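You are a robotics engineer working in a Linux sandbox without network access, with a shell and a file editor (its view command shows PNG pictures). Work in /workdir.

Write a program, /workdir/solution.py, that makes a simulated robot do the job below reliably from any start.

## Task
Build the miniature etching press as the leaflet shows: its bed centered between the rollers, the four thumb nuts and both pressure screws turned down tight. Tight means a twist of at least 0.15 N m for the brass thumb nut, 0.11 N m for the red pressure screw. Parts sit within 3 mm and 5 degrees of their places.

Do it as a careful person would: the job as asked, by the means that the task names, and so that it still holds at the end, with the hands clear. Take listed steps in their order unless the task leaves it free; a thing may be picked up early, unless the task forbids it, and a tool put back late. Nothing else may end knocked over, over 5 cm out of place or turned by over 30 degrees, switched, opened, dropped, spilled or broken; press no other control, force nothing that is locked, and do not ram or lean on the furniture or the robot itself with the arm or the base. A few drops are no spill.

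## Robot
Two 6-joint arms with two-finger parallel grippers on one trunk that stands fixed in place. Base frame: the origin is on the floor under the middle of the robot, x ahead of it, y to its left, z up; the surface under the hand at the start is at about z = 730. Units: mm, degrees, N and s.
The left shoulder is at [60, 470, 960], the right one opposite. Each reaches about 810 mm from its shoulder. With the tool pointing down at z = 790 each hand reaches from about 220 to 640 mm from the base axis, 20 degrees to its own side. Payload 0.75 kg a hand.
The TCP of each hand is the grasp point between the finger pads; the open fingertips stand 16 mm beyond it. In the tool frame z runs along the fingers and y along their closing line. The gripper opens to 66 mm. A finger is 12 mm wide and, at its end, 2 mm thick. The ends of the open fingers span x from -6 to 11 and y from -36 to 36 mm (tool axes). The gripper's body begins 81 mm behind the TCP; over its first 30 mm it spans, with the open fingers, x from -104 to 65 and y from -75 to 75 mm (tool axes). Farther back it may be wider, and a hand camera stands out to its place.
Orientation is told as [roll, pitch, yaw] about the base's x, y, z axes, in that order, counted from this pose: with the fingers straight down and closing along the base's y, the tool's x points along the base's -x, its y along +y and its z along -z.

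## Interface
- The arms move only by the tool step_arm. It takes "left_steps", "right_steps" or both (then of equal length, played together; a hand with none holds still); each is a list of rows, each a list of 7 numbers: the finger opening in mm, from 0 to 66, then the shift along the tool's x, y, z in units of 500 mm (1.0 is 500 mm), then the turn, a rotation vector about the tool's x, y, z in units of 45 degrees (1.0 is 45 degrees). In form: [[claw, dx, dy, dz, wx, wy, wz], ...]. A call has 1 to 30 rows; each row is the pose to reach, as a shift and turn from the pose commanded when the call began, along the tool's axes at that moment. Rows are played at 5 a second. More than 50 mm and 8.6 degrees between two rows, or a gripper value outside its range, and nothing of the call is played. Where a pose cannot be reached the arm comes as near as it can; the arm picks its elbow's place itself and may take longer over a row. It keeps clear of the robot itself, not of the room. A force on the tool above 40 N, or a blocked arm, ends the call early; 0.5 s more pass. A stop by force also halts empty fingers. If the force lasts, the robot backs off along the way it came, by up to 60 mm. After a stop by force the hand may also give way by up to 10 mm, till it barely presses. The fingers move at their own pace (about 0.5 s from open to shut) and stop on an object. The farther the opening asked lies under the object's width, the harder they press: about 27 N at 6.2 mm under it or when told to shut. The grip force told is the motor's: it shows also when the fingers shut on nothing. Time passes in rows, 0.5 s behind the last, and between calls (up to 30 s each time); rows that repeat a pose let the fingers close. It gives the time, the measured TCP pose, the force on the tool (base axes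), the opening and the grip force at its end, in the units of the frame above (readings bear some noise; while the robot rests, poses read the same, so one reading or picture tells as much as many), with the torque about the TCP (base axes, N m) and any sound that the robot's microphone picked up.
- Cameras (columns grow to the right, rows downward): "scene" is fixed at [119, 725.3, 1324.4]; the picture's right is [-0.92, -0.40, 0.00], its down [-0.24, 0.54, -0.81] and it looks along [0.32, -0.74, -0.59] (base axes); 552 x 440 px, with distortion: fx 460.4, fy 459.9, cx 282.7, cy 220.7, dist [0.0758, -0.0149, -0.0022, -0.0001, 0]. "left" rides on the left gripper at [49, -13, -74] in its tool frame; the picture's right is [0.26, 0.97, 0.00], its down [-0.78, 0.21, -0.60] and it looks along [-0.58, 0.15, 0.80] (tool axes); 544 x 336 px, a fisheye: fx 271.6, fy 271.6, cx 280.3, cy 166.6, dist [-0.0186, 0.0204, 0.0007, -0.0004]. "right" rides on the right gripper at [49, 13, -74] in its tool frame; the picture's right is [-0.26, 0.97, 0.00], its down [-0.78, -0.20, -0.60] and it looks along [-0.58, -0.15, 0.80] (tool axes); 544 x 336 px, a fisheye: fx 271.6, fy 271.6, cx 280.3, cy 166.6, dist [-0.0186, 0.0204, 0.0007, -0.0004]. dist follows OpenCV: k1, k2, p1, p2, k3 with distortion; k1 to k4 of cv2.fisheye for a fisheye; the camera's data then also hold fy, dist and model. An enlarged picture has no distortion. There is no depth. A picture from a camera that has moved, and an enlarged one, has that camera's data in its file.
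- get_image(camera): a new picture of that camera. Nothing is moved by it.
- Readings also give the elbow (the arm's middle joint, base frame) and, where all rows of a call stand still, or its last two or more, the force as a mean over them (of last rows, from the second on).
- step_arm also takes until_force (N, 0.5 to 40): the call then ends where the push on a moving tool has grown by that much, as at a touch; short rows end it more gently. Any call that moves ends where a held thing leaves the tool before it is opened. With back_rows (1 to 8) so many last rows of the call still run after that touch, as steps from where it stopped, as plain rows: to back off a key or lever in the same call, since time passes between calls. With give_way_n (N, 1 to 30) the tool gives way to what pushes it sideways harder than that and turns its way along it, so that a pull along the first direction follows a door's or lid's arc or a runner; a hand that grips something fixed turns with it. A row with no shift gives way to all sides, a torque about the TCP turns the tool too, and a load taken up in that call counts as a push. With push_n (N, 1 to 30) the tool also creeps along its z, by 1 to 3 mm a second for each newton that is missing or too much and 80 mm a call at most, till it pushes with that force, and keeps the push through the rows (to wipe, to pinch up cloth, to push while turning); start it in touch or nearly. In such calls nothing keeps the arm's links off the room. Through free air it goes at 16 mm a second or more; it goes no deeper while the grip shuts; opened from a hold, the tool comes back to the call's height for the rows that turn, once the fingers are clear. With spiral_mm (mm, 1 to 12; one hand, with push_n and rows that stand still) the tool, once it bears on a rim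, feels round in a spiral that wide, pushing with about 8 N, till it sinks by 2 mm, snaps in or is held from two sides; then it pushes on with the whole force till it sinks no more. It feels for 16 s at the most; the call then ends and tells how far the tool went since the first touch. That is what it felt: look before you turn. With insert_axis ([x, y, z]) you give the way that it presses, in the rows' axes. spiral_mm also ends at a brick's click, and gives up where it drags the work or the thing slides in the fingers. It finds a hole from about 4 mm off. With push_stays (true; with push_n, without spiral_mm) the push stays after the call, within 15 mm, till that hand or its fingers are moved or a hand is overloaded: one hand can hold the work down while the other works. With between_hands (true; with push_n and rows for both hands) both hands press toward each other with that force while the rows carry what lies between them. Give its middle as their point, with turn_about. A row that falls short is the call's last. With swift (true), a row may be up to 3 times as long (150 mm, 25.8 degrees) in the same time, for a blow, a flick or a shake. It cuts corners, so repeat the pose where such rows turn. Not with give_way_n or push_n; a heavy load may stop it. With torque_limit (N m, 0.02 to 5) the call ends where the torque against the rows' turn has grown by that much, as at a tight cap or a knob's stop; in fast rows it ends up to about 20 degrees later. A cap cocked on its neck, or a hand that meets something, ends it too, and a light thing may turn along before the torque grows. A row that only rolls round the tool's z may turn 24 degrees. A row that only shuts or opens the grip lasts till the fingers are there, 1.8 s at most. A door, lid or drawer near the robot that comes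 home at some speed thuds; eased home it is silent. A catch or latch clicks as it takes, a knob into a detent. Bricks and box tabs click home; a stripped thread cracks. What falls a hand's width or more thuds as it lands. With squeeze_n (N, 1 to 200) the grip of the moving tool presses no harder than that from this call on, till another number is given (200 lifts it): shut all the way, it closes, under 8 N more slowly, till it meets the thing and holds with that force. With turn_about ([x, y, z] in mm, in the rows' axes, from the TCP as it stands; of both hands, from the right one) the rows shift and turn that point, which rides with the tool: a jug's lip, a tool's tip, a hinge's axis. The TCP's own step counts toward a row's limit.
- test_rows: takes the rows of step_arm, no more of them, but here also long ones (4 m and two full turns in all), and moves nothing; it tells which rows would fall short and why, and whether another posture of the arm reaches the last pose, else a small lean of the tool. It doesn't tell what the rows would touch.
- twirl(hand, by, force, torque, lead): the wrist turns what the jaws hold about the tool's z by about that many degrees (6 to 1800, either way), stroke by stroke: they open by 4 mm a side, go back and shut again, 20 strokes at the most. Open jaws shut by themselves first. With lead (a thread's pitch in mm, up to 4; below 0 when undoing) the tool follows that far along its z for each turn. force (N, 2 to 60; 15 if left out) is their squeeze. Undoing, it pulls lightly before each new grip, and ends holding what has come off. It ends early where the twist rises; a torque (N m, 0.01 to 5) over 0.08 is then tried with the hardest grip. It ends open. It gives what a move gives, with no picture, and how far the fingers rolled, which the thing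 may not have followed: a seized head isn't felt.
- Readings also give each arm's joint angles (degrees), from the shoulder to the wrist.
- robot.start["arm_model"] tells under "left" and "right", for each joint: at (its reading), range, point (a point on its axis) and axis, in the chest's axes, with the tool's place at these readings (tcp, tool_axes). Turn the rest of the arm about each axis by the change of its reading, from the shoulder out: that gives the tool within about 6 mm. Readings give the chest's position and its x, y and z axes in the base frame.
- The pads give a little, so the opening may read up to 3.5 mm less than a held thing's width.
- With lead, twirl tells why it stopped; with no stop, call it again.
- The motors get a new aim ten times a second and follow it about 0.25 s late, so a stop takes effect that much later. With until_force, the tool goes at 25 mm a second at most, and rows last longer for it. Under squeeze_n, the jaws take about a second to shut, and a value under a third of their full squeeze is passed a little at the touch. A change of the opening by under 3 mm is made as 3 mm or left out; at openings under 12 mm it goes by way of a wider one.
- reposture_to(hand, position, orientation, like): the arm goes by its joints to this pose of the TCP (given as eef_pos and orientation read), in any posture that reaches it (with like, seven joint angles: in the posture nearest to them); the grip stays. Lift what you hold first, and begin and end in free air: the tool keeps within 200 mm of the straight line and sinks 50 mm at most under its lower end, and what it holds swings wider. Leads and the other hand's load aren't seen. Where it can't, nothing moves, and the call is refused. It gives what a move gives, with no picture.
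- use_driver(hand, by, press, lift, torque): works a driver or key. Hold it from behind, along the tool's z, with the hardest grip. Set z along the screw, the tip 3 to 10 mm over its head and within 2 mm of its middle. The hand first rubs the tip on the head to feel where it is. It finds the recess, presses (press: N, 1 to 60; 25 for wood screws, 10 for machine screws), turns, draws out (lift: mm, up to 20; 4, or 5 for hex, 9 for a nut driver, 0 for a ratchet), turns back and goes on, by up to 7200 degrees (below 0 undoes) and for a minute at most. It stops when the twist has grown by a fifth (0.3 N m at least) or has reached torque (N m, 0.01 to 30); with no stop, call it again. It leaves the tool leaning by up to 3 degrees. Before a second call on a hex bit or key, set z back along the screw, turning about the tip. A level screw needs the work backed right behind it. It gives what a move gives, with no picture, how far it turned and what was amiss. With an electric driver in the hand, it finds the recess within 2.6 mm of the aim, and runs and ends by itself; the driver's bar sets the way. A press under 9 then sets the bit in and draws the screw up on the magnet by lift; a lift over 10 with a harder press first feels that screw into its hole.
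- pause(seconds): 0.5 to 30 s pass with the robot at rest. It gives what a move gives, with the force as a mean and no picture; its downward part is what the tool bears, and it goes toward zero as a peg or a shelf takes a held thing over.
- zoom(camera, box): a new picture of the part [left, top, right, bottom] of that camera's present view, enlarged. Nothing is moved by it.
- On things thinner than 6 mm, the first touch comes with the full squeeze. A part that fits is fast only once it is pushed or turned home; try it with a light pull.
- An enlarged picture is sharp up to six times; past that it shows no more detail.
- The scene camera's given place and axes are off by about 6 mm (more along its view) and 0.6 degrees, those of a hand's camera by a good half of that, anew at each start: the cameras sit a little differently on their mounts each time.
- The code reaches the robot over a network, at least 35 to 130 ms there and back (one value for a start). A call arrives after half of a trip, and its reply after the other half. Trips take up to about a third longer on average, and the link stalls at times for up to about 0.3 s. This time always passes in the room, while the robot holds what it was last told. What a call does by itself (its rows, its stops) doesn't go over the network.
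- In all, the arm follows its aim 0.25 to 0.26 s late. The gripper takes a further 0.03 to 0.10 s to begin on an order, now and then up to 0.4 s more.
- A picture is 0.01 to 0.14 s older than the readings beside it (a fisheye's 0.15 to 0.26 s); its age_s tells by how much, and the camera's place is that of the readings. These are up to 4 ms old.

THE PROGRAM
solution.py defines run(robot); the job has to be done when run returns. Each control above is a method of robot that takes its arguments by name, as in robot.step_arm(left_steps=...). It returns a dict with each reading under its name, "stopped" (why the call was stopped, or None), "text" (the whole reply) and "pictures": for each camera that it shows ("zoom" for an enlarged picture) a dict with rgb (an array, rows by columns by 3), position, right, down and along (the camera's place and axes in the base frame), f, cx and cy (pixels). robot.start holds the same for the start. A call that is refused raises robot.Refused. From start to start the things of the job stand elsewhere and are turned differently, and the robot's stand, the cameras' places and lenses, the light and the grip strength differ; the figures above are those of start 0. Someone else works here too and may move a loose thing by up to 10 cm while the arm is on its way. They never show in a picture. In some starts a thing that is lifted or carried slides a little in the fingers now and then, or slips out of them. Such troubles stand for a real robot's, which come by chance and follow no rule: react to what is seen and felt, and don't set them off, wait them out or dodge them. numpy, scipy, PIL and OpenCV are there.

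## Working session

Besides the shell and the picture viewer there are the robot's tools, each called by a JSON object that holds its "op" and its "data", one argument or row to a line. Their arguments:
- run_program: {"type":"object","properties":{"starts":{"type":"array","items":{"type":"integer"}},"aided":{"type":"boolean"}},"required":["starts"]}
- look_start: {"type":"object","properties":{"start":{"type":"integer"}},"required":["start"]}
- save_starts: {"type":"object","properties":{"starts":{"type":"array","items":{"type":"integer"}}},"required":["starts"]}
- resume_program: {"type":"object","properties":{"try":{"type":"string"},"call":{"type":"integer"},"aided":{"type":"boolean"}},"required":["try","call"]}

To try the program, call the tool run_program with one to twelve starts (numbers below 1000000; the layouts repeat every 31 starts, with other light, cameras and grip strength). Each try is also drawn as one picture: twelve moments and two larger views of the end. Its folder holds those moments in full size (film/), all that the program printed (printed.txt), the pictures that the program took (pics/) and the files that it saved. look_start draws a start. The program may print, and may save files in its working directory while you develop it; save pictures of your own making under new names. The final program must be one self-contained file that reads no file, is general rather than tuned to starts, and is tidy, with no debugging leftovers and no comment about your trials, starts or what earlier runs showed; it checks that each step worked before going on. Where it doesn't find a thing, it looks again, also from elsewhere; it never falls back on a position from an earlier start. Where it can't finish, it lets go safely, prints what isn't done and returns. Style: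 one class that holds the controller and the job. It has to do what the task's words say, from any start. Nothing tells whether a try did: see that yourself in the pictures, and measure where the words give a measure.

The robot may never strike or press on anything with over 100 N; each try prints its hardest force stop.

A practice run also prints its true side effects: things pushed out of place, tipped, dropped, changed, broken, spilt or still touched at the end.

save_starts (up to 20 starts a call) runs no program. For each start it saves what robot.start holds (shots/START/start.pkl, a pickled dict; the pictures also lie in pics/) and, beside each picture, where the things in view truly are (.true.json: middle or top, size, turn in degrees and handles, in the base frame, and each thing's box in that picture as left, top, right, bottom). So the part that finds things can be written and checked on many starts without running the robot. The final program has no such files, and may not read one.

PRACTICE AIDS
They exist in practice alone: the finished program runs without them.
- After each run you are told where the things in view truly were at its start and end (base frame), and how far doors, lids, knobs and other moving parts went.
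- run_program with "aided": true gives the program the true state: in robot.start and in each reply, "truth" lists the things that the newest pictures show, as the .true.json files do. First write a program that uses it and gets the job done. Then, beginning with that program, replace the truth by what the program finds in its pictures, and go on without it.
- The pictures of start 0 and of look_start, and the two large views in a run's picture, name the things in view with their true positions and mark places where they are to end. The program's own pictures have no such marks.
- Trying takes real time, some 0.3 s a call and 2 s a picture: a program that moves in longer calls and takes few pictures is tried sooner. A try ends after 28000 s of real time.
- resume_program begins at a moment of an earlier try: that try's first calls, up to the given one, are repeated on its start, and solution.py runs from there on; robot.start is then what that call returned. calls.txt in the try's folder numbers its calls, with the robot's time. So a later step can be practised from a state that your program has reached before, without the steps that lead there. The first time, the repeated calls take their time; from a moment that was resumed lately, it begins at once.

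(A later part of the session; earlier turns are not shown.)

```bash
cd /workdir; ls; wc -l src/*.py; cat build.sh
```

```text
__pycache__
build.sh
dev
mont.py
pics
runs
shots
show.sh
solution.py
src
start0
   130 src/a_geo.py
   315 src/b_shape.py
   207 src/c_vis.py
   187 src/d_core.py
   402 src/e_look.py
   544 src/f_plan.py
   172 src/g_job.py
  1957 total
#!/bin/sh
cd /workdir; cat src/[a-z]_*.py > dev/lib.py
if [ -n "$1" ]; then cat dev/lib.py dev/harness.py dev/$1.py > solution.py; else cp dev/lib.py solution.py; fi
python3 -m py_compile solution.py
```

```bash
cd /workdir; cat src/f_plan.py
```

```text
    # ------------------------------------------------------------ choosing grasps

    def strain(self, arm, tool):
        """How awkward a tool pose is for the arm; infinite where it is out of reach."""
        if tool[2, 2] > -.6 or not self.reaches(arm, tool):
            return np.inf
        joints = inverse(arm.side, tool)
        return ((angle(-tool[:3, 2], UP) / 22) ** 2 + max(0., norm(wrist(arm.side, tool)) - 560) / 25
                + max(0., joints[1] - self.belief[arm.slots][1] - 65) * 2 + (joints[3] / 70) ** 2 + (joints[5] / 160) ** 4)

    def is_free(self, arm, tool, opening, thing, margin=2.5):
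        """Whether the hand can come straight down to this pose without touching anything but the thing."""
        hand = hand_shape(round(opening))
        if (apply(tool, hand.corners)[:, 2].min() < TABLE + min(margin - 2, .5)
                or gap(hand, self.aim(arm, tool), PLATFORM, np.eye(4), 7) < 6):
            return False
        return all(gap(hand, shift(z=up) @ tool, other.kind.shape, other.pose, margin + 1) > margin
                   for other in self.things if other is not thing and (thing is None or other.host is not thing)
                   and norm(other.pose[:2, 3] - tool[:2, 3]) < 250
                   for up in (0, 20, 45))

    def easiest(self, arm, tools, opening, thing, margin=2.5, bound=np.inf):
        """The least awkward of the tool poses that is free, with its cost."""
        for cost, tool in sorted(((self.strain(arm, tool), tool) for tool in tools), key=lambda option: option[0])[:30]:
            if cost < bound and self.is_free(arm, tool, opening, thing, margin):
                return cost, tool
        return np.inf, None

    def easiest_goal(self, arm, thing, grip, width, goals, bound=np.inf):
        """Of the goals, each a cost and a pose, the one that a thing held like this is best brought to."""
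        best = None
        for extra, goal in goals:
            if extra < bound:
                tools = [goal @ turn @ inv(grip) for turn in thing.kind.alike]
                cost, tool = self.easiest(arm, tools, width + 5, thing, .5, bound - extra)
                if tool is not None:
                    bound, best = extra + cost, tool @ grip
        return (np.inf if best is None else bound), best

    def plan(self, thing, choices, goals):
        """The best way to take a thing so that it can be brought to one of the goals."""
        options, best = [], Record(cost=np.inf)
        for arm, grasp in product(self.arms, choices):
            tools = [thing.pose @ turn @ grasp.tool for turn in thing.kind.alike]
            options.append((grasp.cost + min(self.strain(arm, tool) for tool in tools), arm, grasp, tools))
        for least, arm, grasp, tools in sorted(options, key=lambda option: option[0]):
            if least >= best.cost:
                break
            cost, tool = self.easiest(arm, tools, min(grasp.width + 14, 66), thing)
            if tool is not None:
                cost += grasp.cost
                cost += self.easiest_goal(arm, thing, grasp.grip, grasp.width, goals, best.cost - cost)[0]
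                if cost < best.cost:
                    best = Record(cost=cost, arm=arm, thing=thing, width=grasp.width, tool=inv(thing.pose) @ tool, grip=grasp.grip)
        return best

    def room_for(self, thing):
        """For each cell of the table: how far it is from other things, from unseen ground and from the frame's ways."""
        free = cv2.morphologyEx(self.bare.astype(np.uint8), cv2.MORPH_CLOSE, np.ones((3, 3), np.uint8))
        for other in sorted(self.things, key=lambda other: other is not thing):
            outline = cv2.convexHull(cells_of(apply(other.pose, other.kind.shape.corners))[:, ::-1].astype(np.int32))
            cv2.fillConvexPoly(free, outline, int(other is thing))
        x, y = self.frame.pose[:2, 3]
        (_, low), (far, high) = cells_of(np.array([[0, min(y, -25) - 95], [x + 105, max(y, 0) + 85]]))
        free[:far, low:high] = 0
        return cv2.distanceTransform(free, cv2.DIST_L2, 5) * CELL

    def resting_places(self, thing):
        """Free poses to put a thing aside in, each with a cost: upright, or else so that it can be stood up next.

        Where the hand can't turn it that far, it is leant over till it topples.
        """
        kind, goals, room, outline = thing.kind, [], self.room_for(thing), self.table_outline()
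        if kind is SCREW:
            goals = [(0., holder.pose @ hole.pose) for holder in self.loose(BLOCK) for hole in self.free_holes(holder, thing)]
        spots = np.array(list(product(range(260, 620, 20), range(-480, 481, 20), [TABLE])))
        away = np.min([np.linalg.norm((spots - shoulder(side))[:, :2], axis=1) for side in (-1, home_side(kind))], axis=0)
        brink = np.array([cv2.pointPolygonTest(outline, spot[:2].tolist(), True) for spot in spots])
        remote = np.maximum(np.abs(away - 400) - 65, 0) / 25 + np.maximum(120 - brink, 0) / 50
        cramped = np.maximum(440 - away, 0) / 20 + 3 * (spots[:, 0] < 380) + 5 * (np.linalg.norm(spots - thing.pose[:3, 3], axis=1) < 60)
        for rest in kind.rests[kind is SCREW:] + TOPPLING.get(kind.name, []):
            tilt = angle(rest[:3, 2], UP)
            for turn in range(0, 360, 360 if kind.alike is SPINS and abs(rest[2, 2]) > .99 else 30):
                pose = rot('z', turn) @ rest
                cells = cells_of(spots[:, None] + apply(pose, edges(kind.shape, 16.)[0]))
                free = room[cells[..., 0], cells[..., 1]].min(1)
                costs = remote + (tilt > 10) * cramped + np.maximum(45 - free, 0) / 10 + 1e3 * (free < 16)
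                for side in 1, -1:
                    for k in np.argsort(costs + 1e3 * (spots[:, 1] * side < 0))[:3]:
                        if costs[k] < 1e3 and spots[k, 1] * side > 0:
                            awry = abs(wrap(heading(pose[:2, 2]) - heading(shoulder(side) - spots[k])))
                            goals.append((costs[k] + (tilt > 10) * (tilt / 2 + awry / 15), shift(*spots[k]) @ pose))
        return sorted(goals, key=lambda goal: goal[0])

    def free_holes(self, holder, screw):
        return [hole for hole in HOLES if all(other is screw or norm((holder.pose @ hole.pose - other.pose)[:3, 3]) > 15
                                              for other in self.loose(SCREW))]

    # ------------------------------------------------------------ taking and letting go

    def hover(self, arm, tool, thing):
        """Brings the hand near a grasp, with the thing in view."""
        for back in 70, 55, 40, 25:
            pose = self.drawn_in(arm, shift(z=70 - back) @ tool @ shift(z=-back))
            if self.is_free(arm, pose, arm.opening, thing):
                break
        self.travel(arm, pose)

    def close_in(self, plan):
        """Brings the open fingers round a thing as planned, by sight."""
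        self.empty_hands()
        arm, thing, before = plan.arm, plan.thing, plan.thing.pose
        arm.opening = min(plan.width + 14, 66)
        self.hover(arm, before @ plan.tool, thing)
        for attempt in range(6):
            if not self.see(arm, thing, 3 if attempt else 18):
                if thing.host is not self.frame or not any(self.sightings(arm, thing)):
                    self.forget(thing)
                raise RuntimeError('the %s is not where it was' % thing.kind.name)
            if not attempt:
                self.scan(arm)
            tool = nearest_alike(thing.kind, thing.pose, before) @ plan.tool
            if not self.is_free(arm, tool, arm.opening, thing, 1.):
                self.see_neighbours(arm, thing)
            if not self.is_free(arm, tool, arm.opening, thing, 1.):
                raise RuntimeError('there is no room for the fingers')
            if attempt and norm((tool - self.tool(arm))[:2, 3]) < .9 + .2 * attempt:
                break
            top = apply(thing.pose, thing.kind.shape.corners * [1, thing.kind is not WHEEL, 1])[:, 2].max()
            clear = min(top + 4 - apply(tool, [0, 0, 16])[2], 22)
            self.hop(arm, shift(z=clear) @ tool, share=.6 if attempt else 1.)
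        if self.sink(arm, (self.tool(arm) - tool)[2, 3]) > 2.5:
            raise RuntimeError('the fingers met something')

    def grip(self, plan):
        """Shuts the fingers on a thing as planned."""
        arm, thing = plan.arm, plan.thing
        self.close_in(plan)
        self.set_opening(arm, 0)
        if abs(self.width(arm) - plan.width + 1) > 3:
            if thing.host is not self.frame:
                self.forget(thing)
            raise RuntimeError('the grasp missed')
        arm.held, arm.span = thing, self.width(arm)
        arm.grip = aligned(nearest_alike(thing.kind, inv(self.tool(arm)) @ thing.pose, plan.grip), plan.grip[1, :3], [0, 1, 0])
        arm.grip[1, 3] = plan.grip[1, 3]

    def take(self, plan):
        """Grips a thing, lifts it and measures how it sits in the fingers."""
        arm = plan.arm
        self.grip(plan)
        arm.held.host = None
        self.doubt[arm.slots, arm.slots] += np.eye(6) * .15
        self.rise(arm, 40)
        self.check_hold(arm)

    def holds(self, arm):
        return arm.held is not None and abs(self.width(arm) - arm.span) < 4

    def check_hold(self, arm, by_sight=True):
        """Makes sure that the part is still between the fingers, and finds anew how it sits there."""
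        if not (self.holds(arm) and (self.see_held(arm) or self.see_held(arm, 12) or not by_sight)):
            raise RuntimeError('the part has slipped')

    def let_go(self, arm):
        """Opens the fingers, at first so little that a roller can't get away, and draws them up along their faces."""
        self.relax(arm)
        thing, arm.held = arm.held, None
        thing.pose = self.tool(arm) @ arm.grip
        for more in 3.5, 9:
            self.set_opening(arm, min(arm.span + more, 66))
        closing = self.tool(arm)[:3, 1]
        self.rise(arm, 40, unit(UP - closing * closing[2]) if abs(closing[2]) > .4 else UP)

    def place_aside(self, arm):
        """Where to set the held thing down: as it rests best, or else just as it hangs in the fingers."""
        places = self.resting_places(arm.held)
        _, goal = self.easiest_goal(arm, arm.held, arm.grip, arm.span, places)
        if goal is not None:
            return goal
        tools = [placed(turn @ DOWN, pose[:3, 3]) for _, pose in places for turn in SPINS[::4]]
        _, tool = self.easiest(arm, [shift(z=TABLE + 1 - self.lowest(arm, tool)) @ tool for tool in tools], arm.span + 5, arm.held, 12)
        if tool is None:
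            raise RuntimeError('there is no place to put the %s' % arm.held.kind.name)
        return tool @ arm.grip

    def put_aside(self, arm):
        """Sets the held thing down on a free spot, a screw in its block if it can."""
        thing, arm.goal = arm.held, self.place_aside(arm)
        if thing.kind is SCREW and arm.goal[2, 3] > TABLE + 26:
            holder = self.loose(BLOCK)[0]
            self.insert(arm, holder, min(HOLES, key=lambda hole: norm((holder.pose @ hole.pose - arm.goal)[:3, 3])))
        else:
            self.travel(arm, shift(z=60) @ arm.goal @ inv(arm.grip))
            self.check_hold(arm, by_sight=False)
            self.hop(arm, shift(z=8) @ arm.goal @ inv(arm.grip))
            self.sink(arm, (self.tool(arm) @ arm.grip - arm.goal)[2, 3] + 2, 3)
        self.let_go(arm)
        thing.pose = placed(arm.goal, [*thing.pose[:2, 3], arm.goal[2, 3]])
        steady = any(angle(thing.pose[2, :3], (rest @ turn)[2, :3]) < 1 for rest, turn in product(thing.kind.rests, thing.kind.alike))
        if not (steady and self.see(arm, thing, 8)):
            self.forget(thing)

    def empty_hands(self):
        for arm in self.arms:
            if arm.held:
                self.put_aside(arm)

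    def plan_relay(self, thing):
        cradled = thing.host and thing.kind in (WHEEL, ROLLER)
        return self.plan(thing, thing.kind.grasps if cradled else thing.kind.handles, self.resting_places(thing))

    def inspect(self, thing):
        """Takes a close look at a thing and its neighbours."""
        arm = self.left if thing.pose[1, 3] > 0 else self.right
        self.travel(arm, self.vantage(arm, thing.pose[:3, 3], 250, -30 * arm.side, -15))
        if self.see(arm, thing, 18):
            self.see_neighbours(arm, thing)
        elif thing.host is not self.frame:
            self.forget(thing)

    def relay(self, things):
        """Moves whichever of the things is easiest to a better place."""
        plan = min((self.plan_relay(thing) for thing in things), key=lambda plan: plan.cost)
        if plan.cost == np.inf:
            for thing in things:
                self.inspect(thing)
            raise RuntimeError('the %s is out of reach' % things[0].kind.name)
        self.take(plan)
        self.put_aside(plan.arm)

    # ------------------------------------------------------------ bringing the frame into reach

    def stretch(self, frame):
        """How far a wrist must be from its shoulder to work at all seats; a hand may lean a little unless it has to screw.

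        Where one arm can't do all the screwing, each does that on its own side.
        """
        laying = max(wrist_reach(frame, seat, home_side(seat.kind)) for seat in LAID) - 12
        alone = max(wrist_reach(frame, seat, home_side(seat.kind)) for seat in SCREWED)
        shared = max(wrist_reach(frame, seat, np.sign(seat.pose[1, 3])) for seat in SCREWED)
        return min(max(laying, alone, EASY), max(laying, shared, EASY) + 35)

    def in_the_way(self, start, way, margin):
        """The things that the frame would come near on a straight way."""
        poses = [shift(*np.multiply(way, share)) @ start for share in np.linspace(0, 1, int(norm(way) / 40) + 2)]
        return [thing for thing in self.things if thing is not self.frame and thing.host is not self.frame and any(
            gap(FRAME.shape, pose, thing.kind.shape, thing.pose, margin + 1) < margin for pose in poses
            if norm((pose - thing.pose)[:2, 3]) < 130 + thing.kind.shape.radius)]

    def hemmed_in(self, way):
        """The things that would be much harder to take once the frame has gone that way and the press is built."""
        near = [thing for thing in self.things if is_movable(thing)
                and norm((thing.pose - self.frame.pose)[:2, 3] - way) < 170 + thing.kind.shape.radius]
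        now, things = [self.plan_relay(thing).cost for thing in near], self.things
        self.things = things + [a_thing(seat.kind, seat.pose, self.frame) for seat in LAID + SCREWED if seat.kind is not LOWER]
        self.belief[12:14] += way
        self.settle()
        then = [self.plan_relay(thing).cost for thing in near]
        self.things = things
        self.belief[12:14] -= way
        self.settle()
        return [thing for thing, before, after in zip(near, now, then) if after > before + 3]

    def station(self, start):
        """How good the best place to work is that the frame can be shoved to sideways, and its y."""
< truncated lines 267-277 >
..._END, edge + 50)

    def handle_for(self, way):
        """The arm, its opening and the tool's pose in the frame's axes with which to move the frame along x or y, and how far.

        The frame is towed by its near wall as far as the robot's own stand allows, and by its far wall from there on.
        """
        start, side = self.frame.pose, -np.sign(way[1])
        if way[0]:
            moves = [(grasp, way) for grasp in grasps((68.1, 0, 32), 26, 90, (0, -10, 10), 50)]
            moves += [(grasp, np.maximum(way, [TOW_END + short - start[0, 3], 0]))
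                      for short, lean in product(range(0, 100, 18), (0, 10, 15)) if TOW_END + short < start[0, 3] - 20
                      for grasp in grasps((-68.1, 0, 32), 26, 90, (0, -10, 10, -15, 15), short + lean / 6, roll=-lean)]
        else:
            moves = [(grasp, way) for x, z in ((0, 21), (5, 33), (8, 45))
                     for grasp in grasps((x, side * 59, z), 66, 90, (side * 23, side * 30, side * 40), x)]
        options = [(grasp.cost + sum(self.strain(arm, end @ grasp.tool) for end in (start, shift(*part) @ start)), arm, grasp, part)
                   for arm, (grasp, part) in product(self.arms, moves)]
        for cost, arm, grasp, part in sorted(options, key=lambda option: option[0]):
            if (cost < np.inf and self.is_free(arm, start @ grasp.tool, grasp.width, None)
                    and self.is_free(arm, shift(*part) @ start @ grasp.tool, grasp.width, self.frame)):
                return arm, grasp.width, grasp.tool, part
        raise RuntimeError('the frame is out of reach')

    def drive(self, arm, way, lift):
        """Forces the tool along a level line in short steps, steering the soft arm by where it has got to."""
        start, ahead, command = self.tool(arm)[:3, 3], unit([*way, 0]), shift(z=lift) @ arm.command
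        for _ in range(int(norm(way) / 10) + 8):
            off = self.tool(arm)[:3, 3] - start
            left = norm(way) - off @ ahead
            if left < 2:
                break
            off -= ahead * (off @ ahead)
            ease = 0 if lift else np.clip(.5 * (self.reading[arm.name + '_ft_force'][2] + 1) - .4 * off[2], -5, 7)
            command = shift(*(ahead * min(max(left, 5), 11) - off * [.6, .6, 0] + ease * UP)) @ command
            self.play(arm, [blend(arm.command, command, .5), command])

    def move_frame(self, way):
        """Tows the frame by a wall, easing its weight, or shoves it sideways with both fingertips."""
        arm, arm.opening, handle, way = self.handle_for(way)
        towing = way[0] != 0
        self.travel(arm, self.drawn_in(arm, shift(z=110) @ self.frame.pose @ handle))
        self.scan(arm)
        if not self.see(arm, self.frame, 15) or self.in_the_way(self.frame.pose, way, 9):
            raise RuntimeError("the frame's way isn't clear")
        tool = self.frame.pose @ handle
        self.hop(arm, self.drawn_in(arm, shift(z=80) @ tool), 20)
        for _ in range(2):
            self.hop(arm, shift(z=25) @ tool, 70, .6)
        if self.sink(arm, (self.tool(arm) - tool)[2, 3]) > 4:
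            raise RuntimeError('the fingers met the frame')
        try:
            if towing:
                self.set_opening(arm, 0)
            self.drive(arm, way + unit(way) * (0 if towing else 6), 17 if towing else 0)
        finally:
            moved, arm.droop = (self.tool(arm) - tool)[:2, 3], DROOP
            self.glide(arm, [shift(*-unit(way) * (0 if towing else 6)) @ self.tool(arm)], 15)
            if towing:
                self.set_opening(arm, 26)
            self.rise(arm, 100)
            self.belief[12:14] += moved
            self.settle()
            self.loosen_frame(20, 15)
            self.see_frame(arm, 20, range(-24, 25, 6))

    def bring_frame(self, axis, goal):
        """Clears the frame's way and moves it to that x or y."""
        self.empty_hands()
        for _ in range(16):
            for kind in self.missing()[:1]:
                self.look_for(kind)
            way = np.eye(2)[axis] * (goal - self.frame.pose[axis, 3])
            if norm(way) < 6 or axis == 0 and way[0] > 0:
                way = np.zeros(2)
            blockers = [thing for thing in self.in_the_way(self.frame.pose, way, 14) if is_movable(thing)] or self.hemmed_in(way)
            if blockers:
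                self.relay(blockers)
            elif way.any():
                self.move_frame(way)
            else:
                return
        raise RuntimeError("the frame didn't come")

    def draw_near(self, side):
        """Shoves the frame a little toward an arm that doesn't reach its work."""
        self.bring_frame(1, self.frame.pose[1, 3] + 20 * side)

    # ------------------------------------------------------------ putting parts in place

    def miss(self, arm, host, seat):
        """How far the held part is shifted and turned from its place, in the base's axes."""
        place, pose = self.place_for(arm, host, seat), self.tool(arm) @ arm.grip
        return np.r_[(pose - place)[:3, 3], untwist(nearest_alike(seat.kind, pose, place) @ inv(place))[3:]]

    def place_for(self, arm, host, seat):
        return nearest_alike(seat.kind, host.pose @ seat.pose, arm.goal)

    def over(self, arm, host, seat, height):
        """The tool's pose with the held part so high over its place."""
        return shift(z=height) @ self.place_for(arm, host, seat) @ inv(arm.grip)

    def lower_in(self, arm, host, seat):
        """Lowers the held part lightly. An upper bearing is edged past the plain roller's end, and the fingers stay above that."""
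        drop = seat.drop
        if seat.kind is UPPER:
            drop = ROLLER_TOP + 2.5 - apply(self.over(arm, host, seat, 0), finger_shape(19).corners)[:, 2].min()
        for height in sorted({max(seat.entry - 4, drop), drop}, reverse=True):
            if seat.kind is UPPER and height == drop:
                self.play(arm, [shift(y=2.5 * np.sign(seat.pose[1, 3])) @ arm.command])
            if self.sink(arm, self.miss(arm, host, seat)[2] - height, 3) > (4.5 if seat.kind is SCREW and height == drop else 1.8):
                return False
        return seat.kind is not ROLLER or abs(self.miss(arm, host, seat)[1]) < .8

    def insert(self, arm, host, seat):
        """Lines the held part up by sight and lowers it lightly, anew each time it lands on an edge."""
        low = (host.pose @ seat.pose)[2, 3] + seat.entry + seat.kind.shape.corners[:, 2].min()
        rise, high = max(30., apply(host.pose, host.kind.shape.corners)[:, 2].max() + 3 - low), False
        self.travel(arm, self.drawn_in(arm, self.over(arm, host, seat, seat.entry + rise + 10)))
        for attempt in range(20):
            if attempt < 2 or attempt % 3 == 0:
                self.check_hold(arm)
                if not self.see(arm, host, 2 if attempt else 12) and not attempt:
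                    raise RuntimeError("the %s can't be seen" % host.kind.name)
            miss = self.miss(arm, host, seat)
            was_high, high = high, attempt > 0 and miss[2] > seat.entry + 7
            if was_high and high:
                raise RuntimeError("something lies in the %s's place" % seat.kind.name)
            if attempt and not high and norm(miss[:2]) < 1.1 and norm(miss[3:]) < 2:
                if self.lower_in(arm, host, seat):
                    return
                self.rise(arm, max(seat.entry + 6 - self.miss(arm, host, seat)[2], 0))
            if not attempt and rise > 30:
                self.hop(arm, self.drawn_in(arm, self.over(arm, host, seat, seat.entry + rise - 15)), 20)
            self.hop(arm, self.over(arm, host, seat, seat.entry + 3), rise, .5 if attempt else 1.)
        raise RuntimeError("the %s doesn't go in" % seat.kind.name)

    def fetch(self, seat):
        """Takes a part for the seat in hand, after moving it to a handier place if that helps; a screw has none but its block."""
        side, as_it_is = home_side(seat.kind), seat.kind is SCREW and any(screw.pose[2, 2] > .9 for screw in self.loose(SCREW))
        for spare in [5, 5, 5, 5, 9, 14][6 * as_it_is:] + [np.inf] * 3:
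            goals = [(0., shift(z=seat.drop) @ self.frame.pose @ seat.pose)]
            things = [thing for thing in self.things if thing.kind is seat.kind and not thing.done]
            things = [thing for thing in things if thing.host is self.frame] or things
            if not things:
                raise RuntimeError("no %s can be found" % seat.kind.name)
            costs = {arm.side: min(grasp.cost + self.easiest_goal(arm, things[0], grasp.grip, grasp.width, goals)[0]
                                   for grasp in seat.kind.grasps) for arm in self.arms}
            if min(costs.values()) == np.inf:
                raise RuntimeError("the %s's place isn't free" % seat.kind.name)
            arm, bound = next((arm for arm in self.arms if arm.held), None), min(costs.values()) + spare
            if arm:
                _, arm.goal = self.easiest_goal(arm, arm.held, arm.grip, arm.span, goals, bound + 2)
                if arm.held.kind is seat.kind and arm.goal is not None:
                    return arm
                self.put_aside(arm)
                continue
            plans = [plan for plan in (self.plan(thing, seat.kind.grasps, goals) for thing in things) if plan.cost < bound]
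            if plans:
                self.take(min(plans, key=lambda plan: plan.cost - plan.thing.pose[1, 3] * seat.pose[1, 3] / 2000))
            elif costs[side] == np.inf and wrist_reach(self.frame.pose, seat, side) > REACH:
                self.draw_near(side)
            else:
                self.relay(things)
        raise RuntimeError("no %s can be taken" % seat.kind.name)

    def sitter(self, seat):
        """The part that stands about in this place, if any."""
        return next((thing for thing in self.things if thing.kind is seat.kind and thing.host is self.frame
                     and norm((thing.seat - seat.pose)[:2, 3]) < 3 + seat.kind.shape.radius / 10
                     and difference(seat.kind, thing.seat, seat.pose)[1] < 8), None)

    def seek(self, seat):
        """Looks for a lost part of the seat's kind, on the table and then in the seat, and gives what stands there."""
        if seat.kind in self.missing() and not any(arm.held for arm in self.arms):
            self.look_for(seat.kind)
            if seat.kind in self.missing() and not self.sitter(seat):
                thing, raised = a_thing(seat.kind, seat.pose, self.frame), [shift(z=z) @ seat.pose for z in range(0, 13, 3)]
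                if all(self.sightings(self.right, thing, others=raised)):
                    self.things.append(thing)
        return self.sitter(seat)

    def sightings(self, arm, thing, turns=(-60, 30, -20), others=()):
        """Looks at a part in the frame from one side after another (None: from here), and tells each time whether it showed."""
        for turn in turns:
            if turn is not None:
                self.travel(arm, self.vantage(arm, thing.pose[:3, 3], 230, turn * arm.side))
            yield self.see(arm, self.frame, 3 if turn is None else 10) and self.see_seated(arm, thing, 4., others)

    def verdict(self, arm, thing, seat, turns):
        """Above zero if most views show the part in its place, below zero if most show it off."""
        votes, place = 0, nearest_alike(seat.kind, seat.pose, thing.seat)
        for seen in self.sightings(arm, thing, turns, [shift(z=height) @ place for height in (0, 3, 6)]):
            if seen:
                votes += 1 if is_home(thing.seat, seat) else -1
            if not -2 < votes < 1:
                break
        return votes

    def confirm(self, arm, thing, seat):
        """Checks that a part that has just been let go is in its place."""
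        votes = self.verdict(arm, thing, seat, (None, -60, 30, -20, 60))
        thing.done = votes > 0
        if votes == 0 and not self.see_seated(arm, thing, 15):
            self.forget(thing)
        if not thing.done:
            raise RuntimeError("the %s isn't down in its place" % seat.kind.name)

    def plan_in_place(self, thing, choices):
        plan = self.plan(thing, choices, [(0., thing.pose)])
        if plan.cost == np.inf:
            raise RuntimeError('the %s is out of reach' % thing.kind.name)
        return plan

    def slide(self, thing, seat):
        """Grips the bed or the plain roller where it lies, square to the frame, and slides it to its place."""
        plan = self.plan_in_place(thing, thing.kind.grasps)
        plan.tool = rot('z', untwist(inv(thing.seat) @ nearest_alike(seat.kind, seat.pose, thing.seat))[5]) @ plan.tool
        self.grip(plan)
        arm, arm.goal = plan.arm, thing.pose
        try:
            self.see_held(arm)
            for _ in range(12):
                miss = self.miss(arm, self.frame, seat)[:2]
                if norm(miss / seat.slack[:2]) < .4:
                    break
                self.play(arm, [shift(*-unit(miss) * np.clip(norm(miss), 1, 2)) @ arm.command])
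        finally:
            self.let_go(arm)
        return arm

    def press_home(self, thing):
        """Presses a bearing down with the shut fingertips."""
        options = [(*self.easiest(arm, [thing.pose @ grasp.tool for grasp in PRESSES], 0, thing), arm) for arm in self.arms]
        _, tool, arm = min(options, key=lambda option: option[0])
        if tool is None:
            raise RuntimeError('the %s is out of reach' % thing.kind.name)
        tool, arm.opening = inv(self.frame.pose) @ tool, 0
        self.travel(arm, self.drawn_in(arm, shift(z=60) @ self.frame.pose @ tool))
        self.see(arm, self.frame, 12)
        for share in 1, .6:
            self.hop(arm, shift(z=6) @ self.frame.pose @ tool, share=share)
        self.sink(arm, 18)
        self.rise(arm, 40)
        self.set_opening(arm, 40)
        return arm

    def lay(self, seat):
        """Puts a part in its place, or rights one that has come to lie nearly so, and checks it."""
        thing = self.seek(seat)
        height = (thing.seat - seat.pose)[2, 3] if thing else np.inf
        if (seat is BED_SEAT or seat is ROLLER_SEAT and self.sitter(FIRST_UPPER)) and height < seat.slack[2]:
            arm = self.slide(thing, seat)
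        elif seat.kind is UPPER and height < 12:
            arm = self.press_home(thing)
        else:
            arm = self.fetch(seat)
            thing = arm.held
            self.insert(arm, self.frame, seat)
            self.let_go(arm)
        thing.host, thing.seat = self.frame, nearest_alike(seat.kind, seat.pose, inv(self.frame.pose) @ thing.pose)
        self.confirm(arm, thing, seat)

    def recheck(self, seat):
        """Rights the bed or the plain roller if a later step has shifted it."""
        thing = self.sitter(seat)
        if not thing or self.verdict(self.right, thing, seat, (-60, 30, -20)) < 0:
            self.lay(seat)
```

```bash
cd /workdir; cat src/g_job.py
```

```text
    # ------------------------------------------------------------ turning nuts and screws down

    def roll(self, arm, degrees, pace=23., sinking=0., **options):
        """Sets the opening, then rolls the tool about its own axis; tells whether a rising twist ended that."""
        turns = np.linspace(0, degrees, int(abs(degrees) / pace) + 2)
        rows = [[float(arm.opening), 0, 0, sinking / 500, 0, 0, turn / 45] for turn in turns]
        reply = self.call('step_arm', **{arm.name + '_steps': rows}, **options)
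        try:
            self.follow(arm, arm.command @ shift(z=sinking) @ rot('z', degrees), reply)
        except RuntimeError:
            if not re.search('torque grew|left the tool', reply['stopped'] or ''):
                raise
        return 'torque grew' in (reply['stopped'] or '')

    def roll_left(self, arm):
        """How far the wrist can still turn a thread down."""
        return STROKE / 2 + arm.side * self.read_joints(arm)[5]

    def reach_head(self, thing):
        plan = self.plan_in_place(thing, thing.kind.grasps[:1])
        self.close_in(plan)
        return plan.arm

    def tip_offset(self, arm, thing):
        """How far the fingertips are from where they should grip a head."""
        return apply(inv(thing.pose) @ self.tool(arm), [0, 0, 16]) - apply(thing.kind.grasps[0].tool, [0, 0, 16])

    def wind_back(self, arm, thing, seat, lift=0.):
        """Opens the fingers, rolls back for the next stroke and sees that they still stand round the head."""
        arm.opening = thing.kind.grasps[0].width + 13
        if norm(self.tip_offset(arm, thing)[:2]) < 7 and angle(-self.tool(arm)[:3, 2], UP) < 7:
            self.roll(arm, self.roll_left(arm) - STROKE, sinking=-lift)
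            if self.see_seated(arm, thing, 3.):
                off = self.tip_offset(arm, thing)
                if norm(off[:2]) < 4 and (seat.pose - thing.seat)[2, 3] - 4 < off[2] < 4 and angle(-self.tool(arm)[:3, 2], UP) < 4:
                    if off[2] > 1:
                        self.sink(arm, off[2], 0)
                    return arm
        self.set_opening(arm, arm.opening)
        self.rise(arm, 40)
        return self.reach_head(thing)

    def twist_by(self, arm, degrees):
        """Rolls on a little and gives the torque against that, the wrist's own friction included."""
        self.roll(arm, degrees, 4)
        return self.reading[arm.name + '_moment'][2]

    def tighten(self, arm, thing, opening):
        """Turns a head on till the fingers slip on it, and tells whether that twist was enough.

        No torque stop is used here, since the hand swings back after one and would loosen the thread.
        """
        idle, twists = np.mean([self.twist_by(arm, 6) for _ in range(3)]), []
        arm.opening = opening
        for _ in range(18):
            against = self.twist_by(arm, 6) - idle
            if twists or against > .08:
                twists.append(against)
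            reached = sorted(twists)[-2] / thing.kind.tight if len(twists) > 2 else 0
            if reached > 1.5 or len(twists) == 8 or norm(self.tip_offset(arm, thing)[:2]) > 6:
                break
        self.set_opening(arm, thing.kind.grasps[0].width + 13)
        return reached > 1.2

    def turn_down(self, arm, thing, seat):
        """Turns a nut or screw down with a light grip till it bears, then tightens it."""
        light, bears = thing.kind.grasps[0].width - thing.kind.pinch, False
        openings = iter([light - .2] * 2 * (thing.kind is SCREW))
        for _ in range(20):
            height, push = (thing.seat - seat.pose)[2, 3], 0.
            if bears and height < seat.slack[2]:
                if self.tighten(arm, thing, next(openings, 0)):
                    return arm
                bears = False
            elif self.roll_left(arm) > 40:
                arm.opening, push = light, 1.2 * (height > 5)
                bears = self.roll(arm, self.roll_left(arm), sinking=push, torque_limit=.08)
            arm = self.wind_back(arm, thing, seat, 0 if bears else push)
        raise RuntimeError("the %s doesn't come tight" % thing.kind.name)

    def screw_on(self, seat):
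        """Sets a nut or screw on its thread, with the camera facing the frame, and turns it down tight with an upright hand."""
        reach, side = min((wrist_reach(self.frame.pose, seat, side), side) for side in (1, -1))
        if reach > REACH - 2:
            self.draw_near(side)
        thing = self.seek(seat)
        if thing:
            arm = self.reach_head(thing)
        else:
            arm, place = self.fetch(seat), shift(z=seat.drop) @ self.frame.pose @ seat.pose
            outward = (place - self.frame.pose)[:3, 3] * [1, 1, 0]
            tool = min((place @ turn @ inv(arm.grip) for turn in SPINS),
                       key=lambda tool: self.easiest(arm, [tool], arm.span + 5, arm.held, .5)[0] + angle(tool[:3, 0], outward) / 45)
            arm.goal = tool @ arm.grip
            self.insert(arm, self.frame, seat)
            thing, arm.held = arm.held, None
            thing.host, thing.seat = self.frame, shift(z=seat.drop) @ seat.pose
            self.settle()
            if norm((self.tool(arm) - thing.pose)[:2, 3]) > 3 or angle(-self.tool(arm)[:3, 2], UP) > 3:
                arm = self.wind_back(arm, thing, seat)
        arm = self.turn_down(arm, thing, seat)
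        self.rise(arm, 40)
        self.confirm(arm, thing, seat)

    # ------------------------------------------------------------ the job

    def recover(self, arm):
        """Gets a hand up and clear after something went wrong; it keeps only a part that it still holds."""
        if arm.held and not self.holds(arm):
            arm.held.pose = self.tool(arm) @ arm.grip
            self.forget(arm.held)
            arm.held = None
        if not arm.held and arm.opening < self.width(arm) + 3:
            self.set_opening(arm, min(self.width(arm) + 8, 66))
        if self.lowest(arm, self.tool(arm)) < CLEAR:
            self.rise(arm, CLEAR - self.lowest(arm, self.tool(arm)))

    def persist(self, step, *arguments, tries=12):
        """Does a step, anew from a safe state whenever it goes wrong, and now and then with a fresh look at the table."""
        for attempt in range(tries):
            try:
                for arm in self.arms if attempt else ():
                    self.recover(arm)
                if attempt % 3 == 2 and self.things:
                    self.view_frame(self.right if self.left.held else self.left)
                if attempt % 3 == 0 and attempt:
                    self.empty_hands()
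                if attempt in (4, 7, 10) and self.things and not any(arm.held for arm in self.arms):
                    self.things = [thing for thing in self.things if thing is self.frame or thing.host is self.frame]
                    self.survey()
                return step(*arguments)
            except (RuntimeError, ValueError, self.robot.Refused) as error:
                trouble = error
        raise RuntimeError(trouble)

    def place_frame(self):
        """Brings the frame to where both hands reach it with the fingers straight down."""
        self.bring_frame(0, self.nearest_x())
        self.bring_frame(1, self.station(self.frame.pose)[1])

    def withdraw(self, arm):
        """Sets down what a hand still holds and takes it well away."""
        if arm.held:
            self.put_aside(arm)
        self.park(arm)

    def build(self):
        """Does the steps in the leaflet's order, and tells what is left undone."""
        steps = [('find the frame', self.calibrate), ('find the parts', self.survey), ('bring the frame into reach', self.place_frame)]
        for seat in LAID:
            steps.append(('put in the ' + seat.kind.name, self.lay, seat))
            if seat is FIRST_UPPER:
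                steps.append(('check the plain roller', self.recheck, ROLLER_SEAT))
        steps.append(('check the bed', self.recheck, BED_SEAT))
        steps += [('turn down a ' + seat.kind.name, self.screw_on, seat) for seat in SCREWED]
        try:
            while steps:
                self.persist(*steps[0][1:])
                steps.pop(0)
        except RuntimeError as error:
            print('Stopped: %s. Not done: %s.' % (error, '; '.join(step[0] for step in steps)))
        for arm in self.arms:
            try:
                self.recover(arm)
                self.persist(self.withdraw, arm, tries=3)
            except RuntimeError as error:
                print('The %s hand is not clear: %s.' % (arm.name, error))


def run(robot):
    PressBuilder(robot).build()
```

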